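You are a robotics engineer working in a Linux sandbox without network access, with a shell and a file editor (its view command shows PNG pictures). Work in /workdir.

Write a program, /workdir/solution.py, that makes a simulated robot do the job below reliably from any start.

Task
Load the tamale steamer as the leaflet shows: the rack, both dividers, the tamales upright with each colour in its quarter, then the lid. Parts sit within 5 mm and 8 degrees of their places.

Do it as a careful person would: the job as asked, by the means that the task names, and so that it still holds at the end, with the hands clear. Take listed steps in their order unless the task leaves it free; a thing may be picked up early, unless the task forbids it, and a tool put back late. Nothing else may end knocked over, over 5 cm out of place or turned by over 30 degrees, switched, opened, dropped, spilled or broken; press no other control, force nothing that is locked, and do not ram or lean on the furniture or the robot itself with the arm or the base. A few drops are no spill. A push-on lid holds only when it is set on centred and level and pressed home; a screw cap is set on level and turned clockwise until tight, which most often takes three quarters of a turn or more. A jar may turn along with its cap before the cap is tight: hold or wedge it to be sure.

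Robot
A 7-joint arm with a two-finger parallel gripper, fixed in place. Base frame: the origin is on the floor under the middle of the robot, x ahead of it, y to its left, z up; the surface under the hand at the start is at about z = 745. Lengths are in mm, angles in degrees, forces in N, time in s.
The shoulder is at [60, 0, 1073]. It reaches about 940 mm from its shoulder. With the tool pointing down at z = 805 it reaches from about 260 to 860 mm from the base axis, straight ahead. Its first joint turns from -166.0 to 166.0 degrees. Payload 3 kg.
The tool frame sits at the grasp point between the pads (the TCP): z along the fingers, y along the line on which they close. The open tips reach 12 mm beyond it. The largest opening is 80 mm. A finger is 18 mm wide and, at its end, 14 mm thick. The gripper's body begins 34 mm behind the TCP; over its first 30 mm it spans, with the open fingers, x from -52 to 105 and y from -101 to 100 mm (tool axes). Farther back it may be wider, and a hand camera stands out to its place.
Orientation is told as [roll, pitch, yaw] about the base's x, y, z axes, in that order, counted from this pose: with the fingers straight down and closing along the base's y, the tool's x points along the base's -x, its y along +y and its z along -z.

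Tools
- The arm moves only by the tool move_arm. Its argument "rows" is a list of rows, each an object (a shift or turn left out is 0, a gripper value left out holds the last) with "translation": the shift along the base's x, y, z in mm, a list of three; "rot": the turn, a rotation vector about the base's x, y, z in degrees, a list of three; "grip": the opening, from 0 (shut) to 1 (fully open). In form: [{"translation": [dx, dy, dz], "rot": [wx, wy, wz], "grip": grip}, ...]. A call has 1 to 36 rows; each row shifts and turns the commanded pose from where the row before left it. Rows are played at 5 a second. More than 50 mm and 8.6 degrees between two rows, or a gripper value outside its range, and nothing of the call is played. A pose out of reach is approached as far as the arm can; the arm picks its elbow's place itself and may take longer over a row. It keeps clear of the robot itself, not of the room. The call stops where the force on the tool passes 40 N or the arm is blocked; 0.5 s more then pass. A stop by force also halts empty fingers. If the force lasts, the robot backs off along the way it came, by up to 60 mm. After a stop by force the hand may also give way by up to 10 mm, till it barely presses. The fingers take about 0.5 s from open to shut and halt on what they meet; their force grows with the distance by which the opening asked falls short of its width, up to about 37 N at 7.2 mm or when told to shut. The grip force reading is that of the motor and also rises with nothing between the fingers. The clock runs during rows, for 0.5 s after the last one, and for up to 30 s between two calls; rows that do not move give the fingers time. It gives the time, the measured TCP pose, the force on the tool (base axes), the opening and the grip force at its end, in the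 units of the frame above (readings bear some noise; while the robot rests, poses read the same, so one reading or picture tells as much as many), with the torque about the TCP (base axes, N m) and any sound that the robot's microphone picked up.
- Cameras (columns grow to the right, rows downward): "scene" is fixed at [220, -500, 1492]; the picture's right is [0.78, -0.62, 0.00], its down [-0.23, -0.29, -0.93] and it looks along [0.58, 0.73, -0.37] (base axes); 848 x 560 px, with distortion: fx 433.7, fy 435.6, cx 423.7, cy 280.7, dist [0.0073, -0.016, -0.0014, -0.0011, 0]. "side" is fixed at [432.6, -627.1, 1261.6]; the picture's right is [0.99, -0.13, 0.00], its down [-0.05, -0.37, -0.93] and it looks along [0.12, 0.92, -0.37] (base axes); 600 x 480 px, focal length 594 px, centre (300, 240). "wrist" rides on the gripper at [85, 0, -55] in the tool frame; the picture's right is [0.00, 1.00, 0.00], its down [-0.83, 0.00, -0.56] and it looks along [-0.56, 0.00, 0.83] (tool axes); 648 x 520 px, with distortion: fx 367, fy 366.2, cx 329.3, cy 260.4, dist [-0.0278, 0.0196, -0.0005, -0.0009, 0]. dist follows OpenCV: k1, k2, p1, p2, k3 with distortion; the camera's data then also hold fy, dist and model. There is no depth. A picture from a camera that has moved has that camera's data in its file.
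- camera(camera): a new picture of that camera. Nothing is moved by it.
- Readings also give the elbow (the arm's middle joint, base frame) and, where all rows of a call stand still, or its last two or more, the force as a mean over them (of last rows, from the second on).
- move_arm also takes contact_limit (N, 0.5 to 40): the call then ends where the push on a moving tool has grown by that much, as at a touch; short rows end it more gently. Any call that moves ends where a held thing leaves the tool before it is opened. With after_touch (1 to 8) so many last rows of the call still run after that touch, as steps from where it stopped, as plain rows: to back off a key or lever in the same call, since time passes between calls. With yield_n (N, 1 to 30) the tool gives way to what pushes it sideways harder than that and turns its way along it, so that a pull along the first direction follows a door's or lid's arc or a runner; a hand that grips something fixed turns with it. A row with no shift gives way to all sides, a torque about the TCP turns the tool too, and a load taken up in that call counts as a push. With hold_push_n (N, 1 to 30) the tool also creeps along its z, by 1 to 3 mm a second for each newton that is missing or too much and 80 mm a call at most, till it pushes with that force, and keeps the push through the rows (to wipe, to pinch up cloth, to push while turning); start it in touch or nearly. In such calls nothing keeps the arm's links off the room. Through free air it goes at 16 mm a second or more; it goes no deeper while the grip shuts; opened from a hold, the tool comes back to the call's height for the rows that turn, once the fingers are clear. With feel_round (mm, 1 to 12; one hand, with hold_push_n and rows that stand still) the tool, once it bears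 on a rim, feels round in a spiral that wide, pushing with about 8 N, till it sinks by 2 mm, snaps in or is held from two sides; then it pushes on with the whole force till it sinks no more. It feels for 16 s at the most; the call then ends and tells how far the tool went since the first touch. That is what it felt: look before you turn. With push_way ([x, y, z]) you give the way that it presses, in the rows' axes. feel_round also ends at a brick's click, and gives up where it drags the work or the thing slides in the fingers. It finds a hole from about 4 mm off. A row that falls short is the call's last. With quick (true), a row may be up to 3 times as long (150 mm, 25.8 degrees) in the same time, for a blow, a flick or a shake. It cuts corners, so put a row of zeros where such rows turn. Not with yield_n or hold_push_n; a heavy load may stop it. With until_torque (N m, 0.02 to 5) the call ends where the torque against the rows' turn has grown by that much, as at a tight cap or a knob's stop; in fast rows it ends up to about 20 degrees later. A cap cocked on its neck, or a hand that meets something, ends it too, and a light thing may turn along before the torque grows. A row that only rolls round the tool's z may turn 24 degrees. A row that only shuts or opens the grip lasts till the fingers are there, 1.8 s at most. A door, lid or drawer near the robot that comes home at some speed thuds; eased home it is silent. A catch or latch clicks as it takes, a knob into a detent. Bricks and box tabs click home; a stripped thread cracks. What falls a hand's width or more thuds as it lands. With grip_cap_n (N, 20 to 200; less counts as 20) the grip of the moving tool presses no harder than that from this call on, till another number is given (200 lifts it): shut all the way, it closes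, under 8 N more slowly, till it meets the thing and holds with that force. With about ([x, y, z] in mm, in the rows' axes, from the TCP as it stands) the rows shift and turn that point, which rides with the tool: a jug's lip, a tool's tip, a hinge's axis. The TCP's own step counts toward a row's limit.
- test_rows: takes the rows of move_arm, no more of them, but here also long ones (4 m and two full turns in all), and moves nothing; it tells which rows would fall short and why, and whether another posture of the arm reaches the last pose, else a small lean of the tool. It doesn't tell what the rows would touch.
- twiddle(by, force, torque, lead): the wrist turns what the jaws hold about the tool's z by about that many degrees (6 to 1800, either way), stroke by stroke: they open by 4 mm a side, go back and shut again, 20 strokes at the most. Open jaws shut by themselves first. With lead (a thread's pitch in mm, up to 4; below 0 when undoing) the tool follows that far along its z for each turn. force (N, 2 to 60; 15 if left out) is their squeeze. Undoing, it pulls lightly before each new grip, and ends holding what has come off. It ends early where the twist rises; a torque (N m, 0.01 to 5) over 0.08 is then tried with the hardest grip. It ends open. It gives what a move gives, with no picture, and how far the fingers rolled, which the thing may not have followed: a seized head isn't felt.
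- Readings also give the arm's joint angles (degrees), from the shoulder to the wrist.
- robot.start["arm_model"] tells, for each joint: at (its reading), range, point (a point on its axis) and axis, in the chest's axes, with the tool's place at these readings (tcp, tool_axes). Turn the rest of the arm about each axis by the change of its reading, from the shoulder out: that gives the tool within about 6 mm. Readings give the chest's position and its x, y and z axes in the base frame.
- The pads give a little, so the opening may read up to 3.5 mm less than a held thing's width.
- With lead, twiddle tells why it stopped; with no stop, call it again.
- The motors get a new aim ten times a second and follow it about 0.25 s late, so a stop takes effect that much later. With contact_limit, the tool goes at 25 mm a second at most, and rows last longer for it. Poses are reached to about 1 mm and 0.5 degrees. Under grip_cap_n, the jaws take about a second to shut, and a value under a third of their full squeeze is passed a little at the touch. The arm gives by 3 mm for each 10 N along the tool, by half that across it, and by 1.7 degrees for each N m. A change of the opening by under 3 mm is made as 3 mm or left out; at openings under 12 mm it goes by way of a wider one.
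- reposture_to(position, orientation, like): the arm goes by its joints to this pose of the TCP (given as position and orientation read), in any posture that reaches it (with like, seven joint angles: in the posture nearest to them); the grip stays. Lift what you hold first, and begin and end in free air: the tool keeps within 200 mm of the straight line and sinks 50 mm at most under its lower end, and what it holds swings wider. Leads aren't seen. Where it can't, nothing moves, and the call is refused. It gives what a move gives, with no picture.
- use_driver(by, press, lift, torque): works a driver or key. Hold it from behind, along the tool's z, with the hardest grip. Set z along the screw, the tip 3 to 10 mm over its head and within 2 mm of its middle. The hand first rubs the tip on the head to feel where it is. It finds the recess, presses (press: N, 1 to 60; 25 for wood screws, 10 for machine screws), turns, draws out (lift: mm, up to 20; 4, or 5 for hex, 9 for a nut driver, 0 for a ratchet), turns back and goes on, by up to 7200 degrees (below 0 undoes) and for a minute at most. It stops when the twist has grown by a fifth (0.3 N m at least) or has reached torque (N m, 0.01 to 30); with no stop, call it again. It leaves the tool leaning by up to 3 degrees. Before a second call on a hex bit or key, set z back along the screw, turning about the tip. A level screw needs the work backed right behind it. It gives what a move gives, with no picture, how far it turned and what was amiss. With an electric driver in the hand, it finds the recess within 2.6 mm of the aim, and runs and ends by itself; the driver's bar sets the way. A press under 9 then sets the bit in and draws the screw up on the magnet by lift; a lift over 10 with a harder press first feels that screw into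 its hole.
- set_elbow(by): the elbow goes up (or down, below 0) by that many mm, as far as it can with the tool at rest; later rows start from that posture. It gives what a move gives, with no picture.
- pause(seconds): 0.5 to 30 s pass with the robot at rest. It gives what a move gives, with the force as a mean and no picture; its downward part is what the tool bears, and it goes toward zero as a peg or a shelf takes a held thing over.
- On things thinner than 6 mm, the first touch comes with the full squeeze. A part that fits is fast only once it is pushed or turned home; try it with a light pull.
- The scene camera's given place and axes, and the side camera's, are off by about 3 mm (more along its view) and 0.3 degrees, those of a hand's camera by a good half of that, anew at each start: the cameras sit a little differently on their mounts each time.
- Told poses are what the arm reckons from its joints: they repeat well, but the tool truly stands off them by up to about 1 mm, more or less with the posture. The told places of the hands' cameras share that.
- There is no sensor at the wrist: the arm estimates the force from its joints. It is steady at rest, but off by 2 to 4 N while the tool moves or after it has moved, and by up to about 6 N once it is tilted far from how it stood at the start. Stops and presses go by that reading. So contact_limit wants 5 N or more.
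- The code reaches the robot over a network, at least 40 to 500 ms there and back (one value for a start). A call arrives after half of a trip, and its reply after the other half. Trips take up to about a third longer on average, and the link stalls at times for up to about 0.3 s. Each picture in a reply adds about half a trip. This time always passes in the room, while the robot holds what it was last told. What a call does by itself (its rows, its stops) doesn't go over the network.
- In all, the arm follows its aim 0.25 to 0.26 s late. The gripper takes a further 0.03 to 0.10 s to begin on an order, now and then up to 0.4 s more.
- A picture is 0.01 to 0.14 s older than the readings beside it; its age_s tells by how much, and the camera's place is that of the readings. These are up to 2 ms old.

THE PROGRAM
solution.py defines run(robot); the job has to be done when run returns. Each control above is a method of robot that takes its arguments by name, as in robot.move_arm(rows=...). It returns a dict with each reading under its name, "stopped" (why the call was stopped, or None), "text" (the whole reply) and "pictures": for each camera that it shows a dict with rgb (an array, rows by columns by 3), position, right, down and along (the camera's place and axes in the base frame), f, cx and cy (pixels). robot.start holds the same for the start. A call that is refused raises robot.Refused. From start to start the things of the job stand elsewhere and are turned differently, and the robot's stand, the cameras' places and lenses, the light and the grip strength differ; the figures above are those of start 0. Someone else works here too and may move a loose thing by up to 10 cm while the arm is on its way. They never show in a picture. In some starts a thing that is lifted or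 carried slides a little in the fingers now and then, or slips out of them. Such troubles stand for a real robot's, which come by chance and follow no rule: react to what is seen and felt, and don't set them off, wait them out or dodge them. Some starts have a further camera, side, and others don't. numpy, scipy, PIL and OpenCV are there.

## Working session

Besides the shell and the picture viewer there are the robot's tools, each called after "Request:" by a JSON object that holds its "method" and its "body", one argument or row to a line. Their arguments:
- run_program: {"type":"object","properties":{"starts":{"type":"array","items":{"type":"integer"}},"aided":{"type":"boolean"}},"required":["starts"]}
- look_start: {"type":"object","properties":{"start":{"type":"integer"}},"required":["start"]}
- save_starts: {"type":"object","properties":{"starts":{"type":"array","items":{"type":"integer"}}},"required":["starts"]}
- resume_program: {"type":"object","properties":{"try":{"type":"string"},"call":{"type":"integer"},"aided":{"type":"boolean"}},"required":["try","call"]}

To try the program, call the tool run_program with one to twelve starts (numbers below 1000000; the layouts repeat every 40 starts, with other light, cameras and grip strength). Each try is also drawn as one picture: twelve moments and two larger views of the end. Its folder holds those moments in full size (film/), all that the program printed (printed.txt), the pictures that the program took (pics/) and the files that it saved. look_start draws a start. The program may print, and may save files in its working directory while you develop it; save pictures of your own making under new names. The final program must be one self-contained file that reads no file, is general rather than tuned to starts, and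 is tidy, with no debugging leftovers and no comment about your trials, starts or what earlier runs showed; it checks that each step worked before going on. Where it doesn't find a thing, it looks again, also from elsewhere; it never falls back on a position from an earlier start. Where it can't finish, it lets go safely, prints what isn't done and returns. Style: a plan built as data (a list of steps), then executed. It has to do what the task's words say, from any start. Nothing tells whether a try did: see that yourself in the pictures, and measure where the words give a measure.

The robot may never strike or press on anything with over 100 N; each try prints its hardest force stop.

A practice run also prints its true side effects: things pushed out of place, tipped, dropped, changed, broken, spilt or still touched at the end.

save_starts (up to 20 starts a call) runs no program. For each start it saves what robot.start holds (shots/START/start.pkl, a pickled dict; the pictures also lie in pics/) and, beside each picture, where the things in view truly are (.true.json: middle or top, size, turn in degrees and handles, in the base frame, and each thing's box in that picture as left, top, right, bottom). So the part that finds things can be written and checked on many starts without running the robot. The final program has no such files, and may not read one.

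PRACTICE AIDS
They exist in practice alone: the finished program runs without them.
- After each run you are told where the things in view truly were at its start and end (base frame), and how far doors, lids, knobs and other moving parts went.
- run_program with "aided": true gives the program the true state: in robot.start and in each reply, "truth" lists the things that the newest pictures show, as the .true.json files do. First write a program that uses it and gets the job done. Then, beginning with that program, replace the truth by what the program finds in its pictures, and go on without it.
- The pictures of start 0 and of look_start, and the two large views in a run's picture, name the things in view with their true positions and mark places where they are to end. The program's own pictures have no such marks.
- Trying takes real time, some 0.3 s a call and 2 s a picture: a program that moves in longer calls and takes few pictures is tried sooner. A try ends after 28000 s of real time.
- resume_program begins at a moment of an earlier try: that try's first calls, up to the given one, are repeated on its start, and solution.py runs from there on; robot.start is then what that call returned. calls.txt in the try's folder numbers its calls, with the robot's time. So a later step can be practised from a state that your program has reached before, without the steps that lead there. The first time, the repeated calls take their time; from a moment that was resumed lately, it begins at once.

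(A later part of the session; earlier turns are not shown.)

Request:
{"method": "run_program", "body": {
  "starts": [21],
  "aided": true
}}

```text
start 21: the program ran to its end; ended at 147 s after 69 calls; force stops 0; side effects: steamer under is still touched; picture: runs/012_start21/film.png
truly, at the start (base frame, mm): small tamale pot middle [428.0, 300.0, 821.0], turned -45.0 degrees; steamer rack middle [136.0, 526.0, 790.0], turned -144.0 degrees; lower divider middle [244.0, 590.0, 799.0], turned -45.0 degrees; upper divider middle [279.0, 626.0, 799.0], turned -45.0 degrees; frozen green tamale middle [362.0, 536.0, 804.0], turned 135.0 degrees; frozen green tamale middle [515.0, 20.0, 804.0], turned -134.0 degrees; frozen red tamale middle [201.0, 349.0, 804.0], turned 2.0 degrees; frozen red tamale middle [394.0, 466.0, 804.0], turned -124.0 degrees; frozen pink tamale middle [590.0, 258.0, 804.0], turned 164.0 degrees; frozen pink tamale middle [262.0, 419.0, 804.0], turned 47.0 degrees; frozen yellow tamale middle [534.0, 210.0, 804.0], turned -164.0 degrees; frozen yellow tamale middle [697.0, 231.0, 804.0], turned 66.0 degrees; glass steamer lid middle [658.0, 71.0, 777.0], turned -45.0 degrees; blue board middle [428.0, 300.0, 760.0], turned -45.0 degrees; steamer leaflet middle [672.0, 495.0, 878.0], turned -42.0 degrees
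truly, at the end (base frame, mm): small tamale pot middle [428.0, 300.0, 821.0], turned -45.0 degrees; steamer rack middle [428.0, 299.0, 794.0], turned 134.0 degrees; lower divider middle [439.0, 287.0, 924.0], turned -47.0 degrees; upper divider middle [279.0, 626.0, 799.0], turned -45.0 degrees; frozen green tamale middle [362.0, 536.0, 804.0], turned 135.0 degrees; frozen green tamale middle [515.0, 20.0, 804.0], turned -134.0 degrees; frozen red tamale middle [201.0, 349.0, 804.0], turned 2.0 degrees; frozen red tamale middle [394.0, 466.0, 804.0], turned -124.0 degrees; frozen pink tamale middle [590.0, 258.0, 804.0], turned 164.0 degrees; frozen pink tamale middle [262.0, 419.0, 804.0], turned 47.0 degrees; frozen yellow tamale middle [534.0, 210.0, 804.0], turned -164.0 degrees; frozen yellow tamale middle [697.0, 231.0, 804.0], turned 66.0 degrees; glass steamer lid middle [658.0, 71.0, 777.0], turned -45.0 degrees; blue board middle [428.0, 300.0, 760.0], turned -45.0 degrees; steamer leaflet middle [672.0, 495.0, 878.0], turned -42.0 degrees
put the lower divider in: something is in the way, 31 mm above the goal
```

```bash
cd /workdir && cut -c1-230 runs/012_start21/log.txt; ls runs/012_start21/pics | tr '\n' ' '
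```

```text
[0] == find the board
[0] == find the parts
[2]   mv [ 254.2  521.6 1122.4] err [-0.3  0.2 -0.1] 0.20 F [-0.8  0.4 -0.4] gap 80.00    joints allow a turn about the tool's z of
[5]   mv [ 452.5  322.8 1122.7] err [ 0.3 -0.3  0.2] 0.09 F [-1.3  1.8  0.4] gap 80.00    joints allow a turn about the tool's z of
[8]   mv [ 650.2  125.9 1122.8] err [0.3 1.  0.3] 0.17 F [-0.6  1.5  0. ] gap 80.00    joints allow a turn about the tool's z of
[9] world pot [427.3 297.8 821.5] yaw -45.3 tilt 0.0 | true [-0.7 -2.2  0.5] dyaw -0.3 tilt 0 leaflet [ 41.3 211.7  -9. ]
[9] world rack [135.3 523.7 790.1] yaw -54.5 tilt 0.0 | true [-0.7 -2.3  0.1] dyaw -0.5 tilt 0
[9] world lower divider [243.4 588.  799. ] yaw -45.0 tilt 0.0 | true [-0.6 -2.   0. ] dyaw 0.0 tilt 0
[9] world upper divider [278.4 622.6 799. ] yaw -44.9 tilt 0.0 | true [-0.6 -3.4  0. ] dyaw 0.1 tilt 0
[9] world green tamale [361.3 533.2 804. ] yaw 0.0 tilt 0.0 | true [-0.7 -2.8  0. ] dyaw -45.0 tilt 0
[9] world green tamale [513.8  17.3 804. ] yaw 0.0 tilt 0.0 | true [-1.2 -2.7  0. ] dyaw 44.0 tilt 0
[9] world red tamale [200.6 347.2 804. ] yaw 0.0 tilt 0.0 | true [-0.4 -1.8  0. ] dyaw -2.0 tilt 0
[9] world red tamale [393.7 463.6 804. ] yaw 0.0 tilt 0.0 | true [-0.3 -2.4  0. ] dyaw 34.0 tilt 0
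[9] world pink tamale [261.8 417.4 804. ] yaw 0.0 tilt 0.0 | true [-0.2 -1.6  0. ] dyaw 43.0 tilt 0
[9] world pink tamale [590.  255.3 804. ] yaw 0.0 tilt 0.0 | true [ 0.  -2.7  0. ] dyaw 16.0 tilt 0
[9] world yellow tamale [533. 207. 804.] yaw 0.0 tilt 0.0 | true [-1. -3.  0.] dyaw -16.0 tilt 0
[9] world yellow tamale [695.8 228.  804. ] yaw 0.0 tilt 0.0 | true [-1.2 -3.   0. ] dyaw 24.0 tilt 0
[9] world lid [657.9  66.7 778.5] yaw -45.1 tilt 1.2 | true [-0.1 -4.3  1.5] dyaw -0.1 tilt 0
[9] == check the hand camera
[11]   mv [ 137.3  550.3 1016.8] err [-0.9 -0.2 -0.5] 0.40 F [-0.6  1.5  0.4] gap 80.00    joints allow a turn about the tool's z of
[14]   mv [ 88.7 495.2 931.1] err [-0.6 -0.3  0.3] 0.28 F [-0.2  1.9 -0.3] gap 80.00    joints allow a turn about the tool's z of
[17]   mv [182.9 552.7 930.5] err [0.7 0.5 0.4] 0.30 F [-1.  -0.3 -0.6] gap 80.00    joints allow a turn about the tool's z of
[18] mount [-0.1  1.1  1.2] [-0.1  0.1  0. ] 0.43
[18] == put the rack in
[20]   mv [ 435.6  331.4 1031.4] err [-15.6  12.8  -6.4] 10.40 F [-0.5  1.3 -0.3] gap 80.00    joints allow a turn about the tool's z of
[21]   mv [ 451.6  317.6 1038. ] err [ 0.4 -1.   0.2] 0.28 F [-1.3  0.2 -0.9] gap 80.00    joints allow a turn about the tool's z of
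[22] pot [427.9 298.7 821.5] yaw -46.2 tilt 0.0 | true [-0.1 -1.3  0.5] dyaw -1.2 tilt 0 moved [0. 0. 0.] q 0.63
[23] grip rack load 1.29 [ 0.  0. 75.] 444.05 43.84
[24]   mv [137.8 526.3 902.7] err [-0.   0.3 -0.2] 0.31 F [-0.9  0.3  1.1] gap 80.00    joints allow a turn about the tool's z of
[25] hover rack [136.2 525.  789.1] yaw -54.5 tilt 0.2 | true [ 0.2 -1.  -0.9] dyaw -0.5 tilt 0 moved [-1.7 -1.3  0.2]
[26]   mv [137.9 526.2 902.9] err [ 0.1 -0.1  0.2] 0.00 F [-0.9  0.3  1.1] gap 42.10 {'grip': 42}   mean force joints allow a turn about the tool's z of
[27]   mv [135.8 525.1 862.8] err [-0.3  0.2 -0.3] 0.17 F [ 0.2 -0.7  0. ] gap 42.10    joints allow a turn about the tool's z of
[28]   mv [136.3 525.5 828.1] err [ 0.2  0.6 -0. ] 0.31 F [-0.6  0.8  1.4] gap 42.10 {'contact_limit': 7.0}   joints allow a turn about the tool's z of
[29]   mv [136.1 524.4 828.2] err [ 0.  -0.5  0.1] 0.37 F [0.  1.4 0.3] gap 42.10    joints allow a turn about the tool's z of
[30]   mv [136.5 525.2 828. ] err [ 0.4  0.3 -0.1] 0.31 F [-1.1  1.  -0.2] gap 42.10    joints allow a turn about the tool's z of
[31]   mv [135.6 524.8 827.8] err [-0.5 -0.1 -0.3] 0.28 F [-0.8  1.4  0.7] gap 42.10    joints allow a turn about the tool's z of
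[32]   mv [135.5 525.  828. ] err [-0.1  0.2  0.2] 0.10 F [-1.   0.6  1.8] gap 21.90 {'grip': 0}   mean force joints allow a turn about the tool's z of
[33]   mv [135.4 524.9 858.2] err [-0.1 -0.1  0.2] 0.00 F [-0.7  0.7 -1.6] gap 21.90    joints allow a turn about the tool's z of
[35]   mv [428.1 298.6 981.4] err [ 0.2 -0.1  0.4] 0.16 F [-1.4 -0.3 -1. ] gap 21.40    joints allow a turn about the tool's z of
[36] held rack [428.3 298.  935.3] yaw -136.1 tilt 0.1 | true [ 0.3 -1.  -0.7] dyaw -0.1 tilt 0 slid [ 0.3 -0.6  7.1] [-0.1  0.1  0.1]
[36] pot [427.9 298.7 821.5] yaw -46.2 tilt 0.0 | true [-0.1 -1.3  0.5] dyaw -1.2 tilt 0 moved [0. 0. 0.] q 0.10
[37]   mv [427.9 299.4 980.7] err [ 0.3  0.1 -0.7] 0.38 F [-0.7 -0.3 -0.7] gap 21.40    joints allow a turn about the tool's z of
[38]   mv [427.5 299.4 981.4] err [-0.1  0.1  0.7] 0.33 F [-1.1  1.  -0.8] gap 21.40    joints allow a turn about the tool's z of
[39]   mv [427.7 299.4 980.6] err [ 0.1  0.1 -0.1] 0.25 F [-1.3  1.1 -1.2] gap 21.40    joints allow a turn about the tool's z of
[40]   mv [427.6 299.4 980.7] err [0.  0.1 0. ] 0.25 F [-1.3  1.1 -1.3] gap 21.40    joints allow a turn about the tool's z of
[41]   mv [426.9 298.8 858.3] err [-0.7 -0.5  0.6] 0.33 F [-1.  -1.2 -0.4] gap 21.40 {'contact_limit': 7.0}   joints allow a turn about the tool's z of
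[42]   mv [427.6 300.  857.1] err [ 0.   0.7 -0.6] 0.21 F [-1.4 -0.7 -1.3] gap 21.40    joints allow a turn about the tool's z of
[43]   mv [427.9 298.  858.2] err [ 0.3 -1.3  0.5] 0.31 F [-0.8 -0.6 -1.5] gap 21.40    joints allow a turn about the tool's z of
[44]   mv [427.3 299.8 857.6] err [-0.3  0.5 -0.1] 0.31 F [-1.  0. -2.] gap 21.40    joints allow a turn about the tool's z of
[45]   mv [427.4 299.7 857.7] err [ 0.1 -0.1  0.1] 0.00 F [-1.   0.  -0.8] gap 33.60 {'grip': 34}   mean force joints allow a turn about the tool's z of
[46]   mv [426.9 299.7 902.5] err [-0.5  0.  -0.2] 0.00 F [-1.4  1.5 -0.9] gap 33.60    joints allow a turn about the tool's z of
[48]   mv [ 452.3  319.5 1037.7] err [ 0.4  0.1 -0.1] 0.48 F [-0.6  1.1 -0.5] gap 33.60    joints allow a turn about the tool's z of
[49]   mv [ 452.2  319.4 1037.9] err [-0.1 -0.1  0.2] 0.10 F [-0.7  1.1 -0.5] gap 80.00 {'grip': 80.0}   mean force joints allow a turn about the tool's z of
[50] pot [427.9 298.6 821.5] yaw -46.4 tilt 0.0 | true [-0.1 -1.4  0.5] dyaw -1.4 tilt 0 moved [0. 0. 0.] q 0.64
[50] check rack [427.6 298.6 793.1] yaw -135.9 tilt 0.3 | true [-0.4 -1.4 -0.9] dyaw 0.1 tilt 0 inpot [-0.2 -0.   3.1] 0.4
[50] == put the lower divider in
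[51] grip lower divider load 1.38 [ 0.  0. 81.] 528.74 62.37
[52]   mv [244.1 588.6 909.8] err [ 0.7  0.6 -0.2] 0.56 F [-1.3  0.7  0.1] gap 80.00    joints allow a turn about the tool's z of
[53] hover lower divider [239. 594. 799.] yaw -45.6 tilt 0.0 | true [-5.  4.  0.] dyaw -0.6 tilt 0 moved [-4.4  6.   0. ]
[54]   mv [244.2 588.4 909.9] err [ 0.1 -0.2  0.1] 0.00 F [-1.2  0.7  0. ] gap 22.30 {'grip': 22}   mean force joints allow a turn about the tool's z of
[55]   mv [238.2 593.9 869.8] err [-0.8 -0.1 -0.2] 0.44 F [-0.7  0.7 -0.8] gap 22.30    joints allow a turn about the tool's z of
[56]   mv [239.1 593.4 834.8] err [ 0.1 -0.6 -0.2] 0.31 F [-1.   0.3  1.2] gap 22.30 {'contact_limit': 7.0}   joints allow a turn about the tool's z of
[57]   mv [239.5 594.3 834.9] err [ 0.5  0.3 -0.1] 0.33 F [-1.4 -0.5  0.3] gap 22.30    joints allow a turn about the tool's z of
[58]   mv [239.1 593.1 834.8] err [ 0.1 -0.9 -0.2] 0.33 F [-1.3 -0.4  0. ] gap 22.30    joints allow a turn about the tool's z of
[59]   mv [238.6 594.2 834.9] err [-0.4  0.2 -0.1] 0.31 F [-1.8  0.   1.2] gap 22.30    joints allow a turn about the tool's z of
[60]   mv [239.1 594.6 835.2] err [0.5 0.4 0.3] 0.54 F [-1.6  1.2  0.3] gap 1.60 {'grip': 0}   mean force joints allow a turn about the tool's z of
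[61]   mv [239.5 594.7 865.7] err [0.4 0.1 0.5] 0.14 F [-1.   0.3 -1. ] gap 1.60    joints allow a turn about the tool's z of
[63]   mv [427.3 298.4 987.1] err [-0.6 -0.2  0.1] 0.27 F [-0.6  0.8 -1.6] gap 1.60    joints allow a turn about the tool's z of
[64] pot [427.7 299.2 821.5] yaw -46.4 tilt 0.0 | true [-0.3 -0.8  0.5] dyaw -1.4 tilt 0 moved [-0.2  0.6  0. ] q 0.52
[64] slot rack [428.  298.7 792.9] yaw -135.9 tilt 0.3 | true [ 0.  -1.3 -1.1] dyaw 0.1 tilt 0 inpot [0.6 0.1 2.9] 0.4
[65]   mv [428.7 299.1 986.5] err [ 0.5  0.3 -0.6] 0.25 F [-1.   0.3 -1. ] gap 1.60    joints allow a turn about the tool's z of
[66]   mv [427.9 299.9 951.5] err [-0.3  1.1 34.5] 0.35 F [-0.9  1.5 -0.9] gap 1.60 {'contact_limit': 7.0} STOP stopped in row 9: the force on the tool changed by as much as was asked; the commanded pose now lies on the ro  joints
[67]   mv [428.3 298.9 959.9] err [ 0.4 -1.   0.4] 0.10 F [-1.3  0.1 -1.7] gap 1.60    joints allow a turn about the tool's z of
[68]   mv [428.2 299.4 947.8] err [-0.   0.6 30.8] 0.36 F [-0.9  0.4  0.2] gap 1.60 {'contact_limit': 7.0} STOP stopped in row 4: the force on the tool changed by as much as was asked; the commanded pose now lies on the ro  joints
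[69]   mv [428.4 299.2 956.3] err [ 0.2 -0.2  0.5] 0.14 F [-2.7  1.2 -2.2] gap 1.60    joints allow a turn about the tool's z of
[69] SETBACK something is in the way, 31 mm above the goal
[69] end real 198.35 cpu 22.75
000_scene.json 000_scene.png 000_side.json 000_side.png 000_wrist.json 000_wrist.png 004_wrist.json 004_wrist.png 007_wrist.json 007_wrist.png 011_wrist.json 011_wrist.png 016_wrist.json 016_wrist.png 020_wrist.json 020_wrist.png 024_wrist.json 024_wrist.png 029_wrist.json 029_wrist.png 033_wrist.json 033_wrist.png 047_wrist.json 047_wrist.png 064_wrist.json 064_wrist.png 069_wrist.json 069_wrist.png 082_wrist.json 082_wrist.png 
```

```bash
cd /workdir; ls; ls dev dev/src runs; wc -l dev/src/*
```

```text
dev
pics
runs
shots
solution.py
start0
dev:
__pycache__
base.py
build.py
cal21.npy
cam.py
dbg.py
devlog.py
final.py
leafplane.npy
m1.png
m2.png
main.py
mont.py
mounts.pkl
page.png
rec.py
src
summ.py
summ2.py
test_find.py
tile.py
tune.py
wrapper.py

dev/src:
10_geometry.py
20_vision.py
30_parts.py
35_find.py
40_hand.py
45_things.py
50_arm.py
60_job.py

runs:
003_start3
004_start21
005_start21
006_start21
007_start21
008_start5
009_start21
010_start10
010_start20
010_start22
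010_start3
011_start23
012_start21
   92 dev/src/10_geometry.py
  220 dev/src/20_vision.py
   96 dev/src/30_parts.py
  181 dev/src/35_find.py
  138 dev/src/40_hand.py
  139 dev/src/45_things.py
  113 dev/src/50_arm.py
  527 dev/src/60_job.py
 1506 total
```

```bash
cd /workdir; cat dev/src/10_geometry.py dev/src/20_vision.py dev/src/30_parts.py
```

```text
import itertools
from dataclasses import dataclass, field

import cv2
import numpy as np
from scipy.optimize import least_squares
from scipy.spatial import cKDTree
from scipy.spatial.transform import Rotation

# ---------------------------------------------------------------- geometry
# Lengths are in mm, angles in degrees. A part's own frame lies in the middle of its foot, z up.

UP = np.array([0.0, 0.0, 1.0])


def unit(vector):
    return vector / (np.linalg.norm(vector, axis=-1, keepdims=True) + 1e-12)


def turn(vector):
    """Rotation matrix of a rotation vector."""
    return Rotation.from_rotvec(vector, degrees=True).as_matrix()


def turn_of(matrix):
    """Rotation vector of a rotation matrix."""
    return Rotation.from_matrix(matrix).as_rotvec(degrees=True)


def about_z(angle):
    return turn([0.0, 0.0, angle])


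def direction(angle):
    return about_z(angle)[:, 0]


def heading(vector):
    return np.degrees(np.arctan2(vector[1], vector[0]))


def wrap(angle, period=360.0):
    return (angle + period / 2) % period - period / 2


def apart(a, b):
    """Level distance between points."""
    return np.linalg.norm((np.asarray(a) - b)[..., :2], axis=-1)


def swing(a, b):
    """The shortest rotation that takes the direction a to b."""
    axis = np.cross(a, b)
    return turn(unit(axis) * np.degrees(np.arctan2(np.linalg.norm(axis), a @ b)))


class Pose:
    """A place p and axes R; `a @ b` chains two poses and `a(points)` maps points."""

    def __init__(self, p=(0, 0, 0), R=np.eye(3)):
        self.p, self.R = np.array(p, float), np.array(R, float)

    def __matmul__(self, other):
        return Pose(self(other.p), self.R @ other.R)

    def __call__(self, points):
        return np.asarray(points, float) @ self.R.T + self.p

    @property
    def inverse(self):
        return Pose(-self.p @ self.R, self.R.T)

    @property
    def axis(self):
        return self.R[:, 2]

    @property
    def yaw(self):
        return heading(swing(self.axis, UP) @ self.R[:, 0])

    @property
    def tilt(self):
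        return np.degrees(np.arccos(np.clip(self.axis[2], -1, 1)))

    def shifted(self, shift):
        return Pose(self.p + shift, self.R)

    def nudged(self, change):
        """Shifted by the first three numbers and turned by the last three, in the outer axes."""
        return Pose(self.p + change[:3], turn(change[3:]) @ self.R)


# ---------------------------------------------------------------- pictures

# Bounds on log(red / green) and log(blue / green).
HUES = {
    "green": ((-1.5, -0.12), (-2.0, -0.28)),
    "red": ((0.55, 2.5), (-0.55, 0.11)),
    "pink": ((0.38, 1.6), (0.11, 1.0)),
    "yellow": ((0.05, 0.55), (-3.0, -0.70)),
    "husk": ((0.04, 0.38), (-0.68, -0.16)),
    "blue": ((-0.55, -0.12), (0.10, 0.50)),
    "grey": ((-0.12, 0.14), (-0.14, 0.16)),
}


def blurred(image, sigma):
    return cv2.GaussianBlur(image, (0, 0), sigma) if sigma else image


class View:
    """A picture, its camera, and the feature maps that shapes are matched against."""

    def __init__(self, picture, hidden=(), mount=Pose()):
        self.rgb = np.asarray(picture["rgb"], np.float32)
        left, _, right = np.linalg.svd(np.array([picture[k] for k in ("right", "down", "along")], float).T)
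        self.told = Pose(picture["position"], left @ right)
        self.camera = self.told @ mount
        self.focal = np.array([picture["f"], picture.get("fy", picture["f"])], float)
        self.centre = np.array([picture["cx"], picture["cy"]], float)
        self.lens = np.array(picture.get("dist", np.zeros(5)), float)
        self.maps = {}
        self.open = np.ones(self.rgb.shape[:2], np.float32)
        for corners in hidden:
            cv2.fillConvexPoly(self.open, cv2.convexHull(self.project(corners).astype(np.int32)), 0)
        self.open = cv2.erode(self.open, np.ones((7, 7)), borderValue=0)

    def project(self, points, camera=None):
        camera = camera or self.camera
        local = (points - camera.p) @ camera.R
        depth = np.maximum(local[..., 2], 1.0)
        x, y = (np.clip(local[..., i] / depth, -2, 2) for i in (0, 1))
        k1, k2, p1, p2, _ = self.lens
        r2 = np.minimum(x * x + y * y, 1.6)
        gain = 1 + r2 * (k1 + r2 * k2) + 2 * (p1 * y + p2 * x)
        return np.stack([x * gain + p2 * r2, y * gain + p1 * r2], -1) * self.focal + self.centre

    def on_level(self, pixels, height):
        """Where the rays through the pixels meet a level plane."""
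        flat = ((np.reshape(pixels, (-1, 1, 2)) - self.centre) / self.focal).astype(float)
        flat = cv2.undistortPoints(flat, np.eye(3), self.lens)[:, 0]
        rays = np.c_[flat, np.ones(len(flat))] @ self.camera.R.T
        return self.camera.p + rays * (height - self.camera.p[2]) / np.minimum(rays[:, 2:], -1e-3)

    def map(self, name, blur=0):
        """A feature map; its last channel tells where the picture is free of the fingers."""
        if (name, blur) not in self.maps:
            if blur:
                layers = blurred(self.map(name)[..., :-1], blur) * (np.hypot(1, blur) if name == "edges" else 1)
            else:
                layers = self._edges() if name == "edges" else self._dark() if name == "dark" else self._hue(name)
            self.maps[name, blur] = (np.dstack([layers, self.open]) * self.open[..., None]).astype(np.float32)
        return self.maps[name, blur]

    def sample(self, name, blur, pixels):
        pixels = pixels.astype(np.float32)
        return cv2.remap(self.map(name, blur), pixels[..., 0], pixels[..., 1], cv2.INTER_LINEAR)

    def _edges(self):
        """Crests of the colour gradient, each as a vector at twice the gradient's angle."""
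        image = blurred(np.log(self.rgb + 20), 0.7)
        gx, gy = (cv2.Sobel(image, cv2.CV_32F, dx, 1 - dx, scale=1 / 8) for dx in (1, 0))
        doubled = np.dstack([(gx * gx - gy * gy).sum(2), (2 * gx * gy).sum(2)])
        strength = np.linalg.norm(doubled, axis=2) ** 0.5
        around = blurred(strength, 2.2)
        crest = 2.0 * np.maximum(strength - around, 0) / (around + 0.03)
        return unit(doubled) * np.minimum(crest, 1.5)[..., None]

    def _dark(self):
        grey = blurred(self.rgb.mean(2), 0.7)
        return np.clip(3.0 - 4.0 * grey / np.median(grey), 0, 1)

    def _hue(self, name):
        image = np.log(blurred(self.rgb, 0.6) + 4)
        inside = 1.0
        for channel, (low, high) in zip((0, 2), HUES[name]):
            ratio = image[..., channel] - image[..., 1]
            inside = inside * np.clip(np.minimum(ratio - low, high - ratio) / 0.08 + 0.5, 0, 1)
        return inside

    def blobs(self, name, smallest, largest):
        """The middles of the patches of a hue."""
        _, _, stats, middles = cv2.connectedComponentsWithStats((self.map(name)[..., 0] > 0.5).astype(np.uint8))
        return middles[(stats[:, 4] >= smallest) & (stats[:, 4] <= largest)]


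# ---------------------------------------------------------------- matching shapes to pictures
# A shape is a function of the eye's place in the part's frame. It lists what should be seen from
# there: Lines (edge points with their directions) and Patches (points on a feature map).

@dataclass
class Lines:
    points: np.ndarray
    along: np.ndarray
    weight: float = 1.0


@dataclass
class Patch:
    name: str
    points: np.ndarray
    weight: float = 1.0


def circle(radius, height, count, middle=0.0, span=360.0):
    angles = np.radians(middle + span * ((np.arange(count) + 0.5) / count - 0.5))
    return np.c_[radius * np.cos(angles), radius * np.sin(angles), np.full(count, float(height))]


def arc(*arguments, **keywords):
    points = circle(*arguments, **keywords)
    return Lines(points, unit(np.cross(UP, points)))


def polyline(corners, step):
    corners = np.array(corners, float)
    points, along = [], []
    for a, b in zip(corners, corners[1:]):
        count = max(1, round(np.linalg.norm(b - a) / step))
        points += [a + (b - a) * (i + 0.5) / count for i in range(count)]
        along += [unit(b - a)] * count
    return Lines(np.array(points), np.array(along))


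def flanks(profile, eye, step):
    """The two outlines of a turned body, given as (height, radius) pairs."""
    lines = []
    for side in (1, -1):
        corners = []
        for height, radius in profile:
            away = np.degrees(np.arccos(min(0.95, radius / (np.hypot(*eye[:2]) + 1e-6))))
            corners.append(radius * direction(heading(eye) + side * away) + height * UP)
        lines.append(polyline(corners, step))
    return lines


def responses(view, features, places, axes, blur):
    """For each feature and pose: how well each of its points agrees (0 to 1), and if it is in sight."""
    lines = [f for f in features if isinstance(f, Lines)]
    if lines:
        lines = [Lines(np.concatenate([f.points for f in lines]), np.concatenate([f.along for f in lines]))]
    for feature in lines + [f for f in features if isinstance(f, Patch)]:
        points = feature.points @ axes.transpose(0, 2, 1) + places[:, None]
        pixels = view.project(points)
        if isinstance(feature, Lines):
            dx, dy = np.moveaxis(unit(view.project(points + feature.along @ axes.transpose(0, 2, 1)) - pixels), 2, 0)
            value = view.sample("edges", blur, pixels)
            yield feature, np.maximum(value[..., 0] * (dy * dy - dx * dx) - value[..., 1] * 2 * dx * dy, 0), value[..., 2]
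        else:
            value = view.sample(feature.name, blur, pixels)
            yield feature, value[..., 0], value[..., 1]


def evidence(shape, views, guess, places, axes, blur):
    """How strongly the pictures speak for each of many poses near a guess."""
    total = np.zeros(len(places))
    for view in views:
        for feature, agrees, seen in responses(view, shape(guess.inverse(view.camera.p)), places, axes, blur):
            total += feature.weight * (agrees - 0.2 * seen * (feature.weight > 0)).sum(1)
    return total


def agreement(shape, views, pose, kind=None):
    """The mean agreement of a shape's lines (or of its patches of one kind) at a pose."""
    found = expected = count = 0.0
    for view in views:
        features = [f for f in shape(pose.inverse(view.camera.p)) if getattr(f, "name", None) == kind and f.weight > 0]
        for _, agrees, seen in responses(view, features, pose.p[None], pose.R[None], 0.7):
            found, expected, count = found + agrees.sum(), expected + seen.sum(), count + seen.size
    return found / max(expected, 0.4 * count / len(views), 1.0)


def fit(shape, views, guess, spread, blurs=(4, 2, 0.7), frame=np.eye(3)):
    """Refines a pose, coarse to fine. spread: how far it may be off, as shifts and turns in `frame`."""
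    random = np.random.default_rng(0)
    spread = np.array(spread, float)
    best, scatter = np.zeros(6), np.eye(6)

    def changes(trials):
        return (trials[:, :3] * spread[:3]) @ frame.T, (trials[:, 3:] * spread[3:]) @ frame.T

    for blur in blurs:
        current = guess.nudged(np.concatenate(changes(best[None]), 1)[0])
        for _ in range(6):
            trials = best + random.standard_normal((160, 6)) @ np.linalg.cholesky(scatter).T
            trials[0] = best
            shifts, turns = changes(trials)
            score = evidence(shape, views, current, guess.p + shifts, turn(turns) @ guess.R, blur)
            elite = trials[np.argsort(0.25 * (trials ** 2) @ (spread > 0) - score)[:16]]
            scatter = 0.25 * scatter + 0.75 * (elite - best).T @ (elite - best) / len(elite) + 1e-6 * np.eye(6)
            best = elite[:8].mean(0)
        scatter = scatter * 4 + 0.003 * np.eye(6)
    return guess.nudged(np.concatenate(changes(best[None]), 1)[0])


def search(shape, views, guess, reach, step, yaws=(0,), blur=4, keep=1, spacing=30):
    """The best level poses on a grid round a guess; reach is along the guess's own x and y."""
    x, y = np.meshgrid(*(np.arange(-r, r + 1e-6, step) for r in reach))
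    places = guess(np.c_[x.ravel(), y.ravel(), np.zeros(x.size)])
    scores = np.zeros((len(yaws), len(places)))
    for row, yaw in zip(scores, yaws):
        turned = Pose(guess.p, about_z(yaw) @ guess.R)
        for start in range(0, len(places), 4000):
            row[start:start + 4000] = evidence(shape, views, turned, places[start:start + 4000], turned.R[None], blur)
    found = []
    for _ in range(keep):
        i, j = np.unravel_index(scores.argmax(), scores.shape)
        found.append(Pose(places[j], about_z(yaws[i]) @ guess.R))
        scores[:, apart(places, places[j]) < spacing] = -np.inf
    return found


# ---------------------------------------------------------------- the parts

BOARD_HALF, BOARD_THICK = (430.0, 150.0), 9.0
POT_INSIDE, POT_OUTSIDE, POT_HEIGHT, POT_FLOOR = 89.0, 93.2, 135.0, 4.0
RACK_RADIUS, RACK_DECK, RACK_HEIGHT, POST_WIDTH = 84.5, 24.5, 72.0, 22.0
DIVIDER_HALF, DIVIDER_HEIGHT = 83.0, 90.0
TAMALE_HEIGHT = 100.0
TAMALE_PROFILE = ((0, 16.4), (8, 18.1), (22, 19.0), (62, 19.0), (78, 17.8), (98, 14.4))
LID_RADIUS, LID_HEIGHT, KNOB_RADIUS = 94.9, 47.0, 16.0
LEAFLET_HALF, LEAFLET_DEPTH, LEAFLET_HEIGHT = 210.0, 153.0, 265.0
HOLES = np.concatenate([circle(radius, RACK_DECK, count, 45 + 180 / count)
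                        for radius, count in ((28.55, 12), (43.7, 20), (58.87, 28), (73.95, 36))])


def lattice(xs, ys, zs):
    return np.array(list(itertools.product(xs, ys, zs)), float)


def board_shape(eye):
    a, b = BOARD_HALF
    inside = lattice(np.linspace(15 - a, a - 15, 24), np.linspace(15 - b, b - 15, 8), [0])
    around = polyline([(-a - 20, -b - 20, 0), (a + 20, -b - 20, 0), (a + 20, b + 20, 0),
                       (-a - 20, b + 20, 0), (-a - 20, -b - 20, 0)], 35).points
    return [Patch("blue", inside), Patch("blue", around, -1)]


def board_outline(eye):
    a, b = BOARD_HALF
    return board_shape(eye) + [polyline([(-a, -b, 0), (a, -b, 0), (a, b, 0), (-a, b, 0), (-a, -b, 0)], 15)]


def rim_shape(eye):
    return [arc(POT_OUTSIDE, POT_HEIGHT + 0.5, 72), arc(POT_INSIDE, POT_HEIGHT, 72)]


def pot_shape(eye):
    """The handles lie on the pot's y axis."""
    features = rim_shape(eye)
    for side, tube in itertools.product((1, -1), (3.8, -3.8)):
        features += [polyline([(x, side * (121 + tube), 112) for x in (-18, 18)], 5)]
        features += [polyline([(s * (29.5 + tube), side * 98, 112), (s * (27 + tube), side * 112, 112)], 3)
                     for s in (1, -1)]
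    return features


def rack_shape(eye):
    return [arc(RACK_RADIUS, RACK_DECK, 72), Patch("grey", circle(78, RACK_DECK, 24)),
            Patch("grey", circle(45, RACK_DECK, 12)), Patch("grey", circle(95, RACK_DECK, 24), -0.5)]


def divider_shape(eye):
    """The plate lies in its x-z plane."""
    a, top = DIVIDER_HALF, DIVIDER_HEIGHT
    return [polyline([(s * 10, y, top), (s * a, y, top)], 6) for s in (1, -1) for y in (1, -1)] + [
        polyline([(s * a, 0, 5), (s * a, 0, top)], 5) for s in (1, -1)]


def lid_shape(eye):
    return [arc(LID_RADIUS, 7, 60), arc(83.8, 7.5, 60), arc(KNOB_RADIUS, LID_HEIGHT - 4, 20),
            Patch("dark", circle(9, LID_HEIGHT, 10))]


def leaflet_shape(eye):
    """The page leans back from its lower edge, which is the x axis."""
    a, back = LEAFLET_HALF, np.array([0, LEAFLET_DEPTH, LEAFLET_HEIGHT])
    left, right = np.array([-a, 0, 0]), np.array([a, 0, 0])
    page = np.array([x * right + t * back for x in np.linspace(-0.95, 0.95, 10) for t in (0.04, 0.3, 0.6, 0.9)])
    return [polyline([left + back, left, right, right + back, left + back], 12), Patch("grey", page),
            Patch("grey", lattice(np.linspace(-a, a, 20), [-14], [0]), -1)]


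def tamale_shape(colour):
    def shape(eye):
        facing, aside = heading(eye), np.hypot(*eye[:2])
        husk = np.concatenate([circle(np.interp(height, *zip(*TAMALE_PROFILE)), height, 4, facing, 90)
                               for height in (88, 76, 34, 14)])
        if aside < 0.2 * eye[2]:
            features = [arc(19, 62, 24), Patch("husk", husk[:8], 0.5)]
        else:
            features = flanks(TAMALE_PROFILE, eye, 6) + [arc(16.4, 0, 8, facing, 140)]
            features += [arc(18.5, height, 10, facing, 130) for height in (45.6, 54)]
            features += [Patch(colour, circle(18.5, 49.8, 10, facing, 120)), Patch("husk", husk, 0.5), Patch(colour, husk, -1)]
        if eye[2] > TAMALE_HEIGHT + 0.15 * aside:
            return features + cap_shape(colour)(eye)
        return features + [arc(14.4, 98, 8, facing, 140)]
    return shape


def cap_shape(colour):
    def shape(eye):
        facing = heading(eye)
        return [arc(12, TAMALE_HEIGHT - 2.5, 12, facing, 180), arc(12, TAMALE_HEIGHT, 12, facing + 180, 180),
                Patch(colour, circle(9, TAMALE_HEIGHT, 12)), Patch(colour, circle(16, TAMALE_HEIGHT - 2, 12), -1)]
    return shape
```

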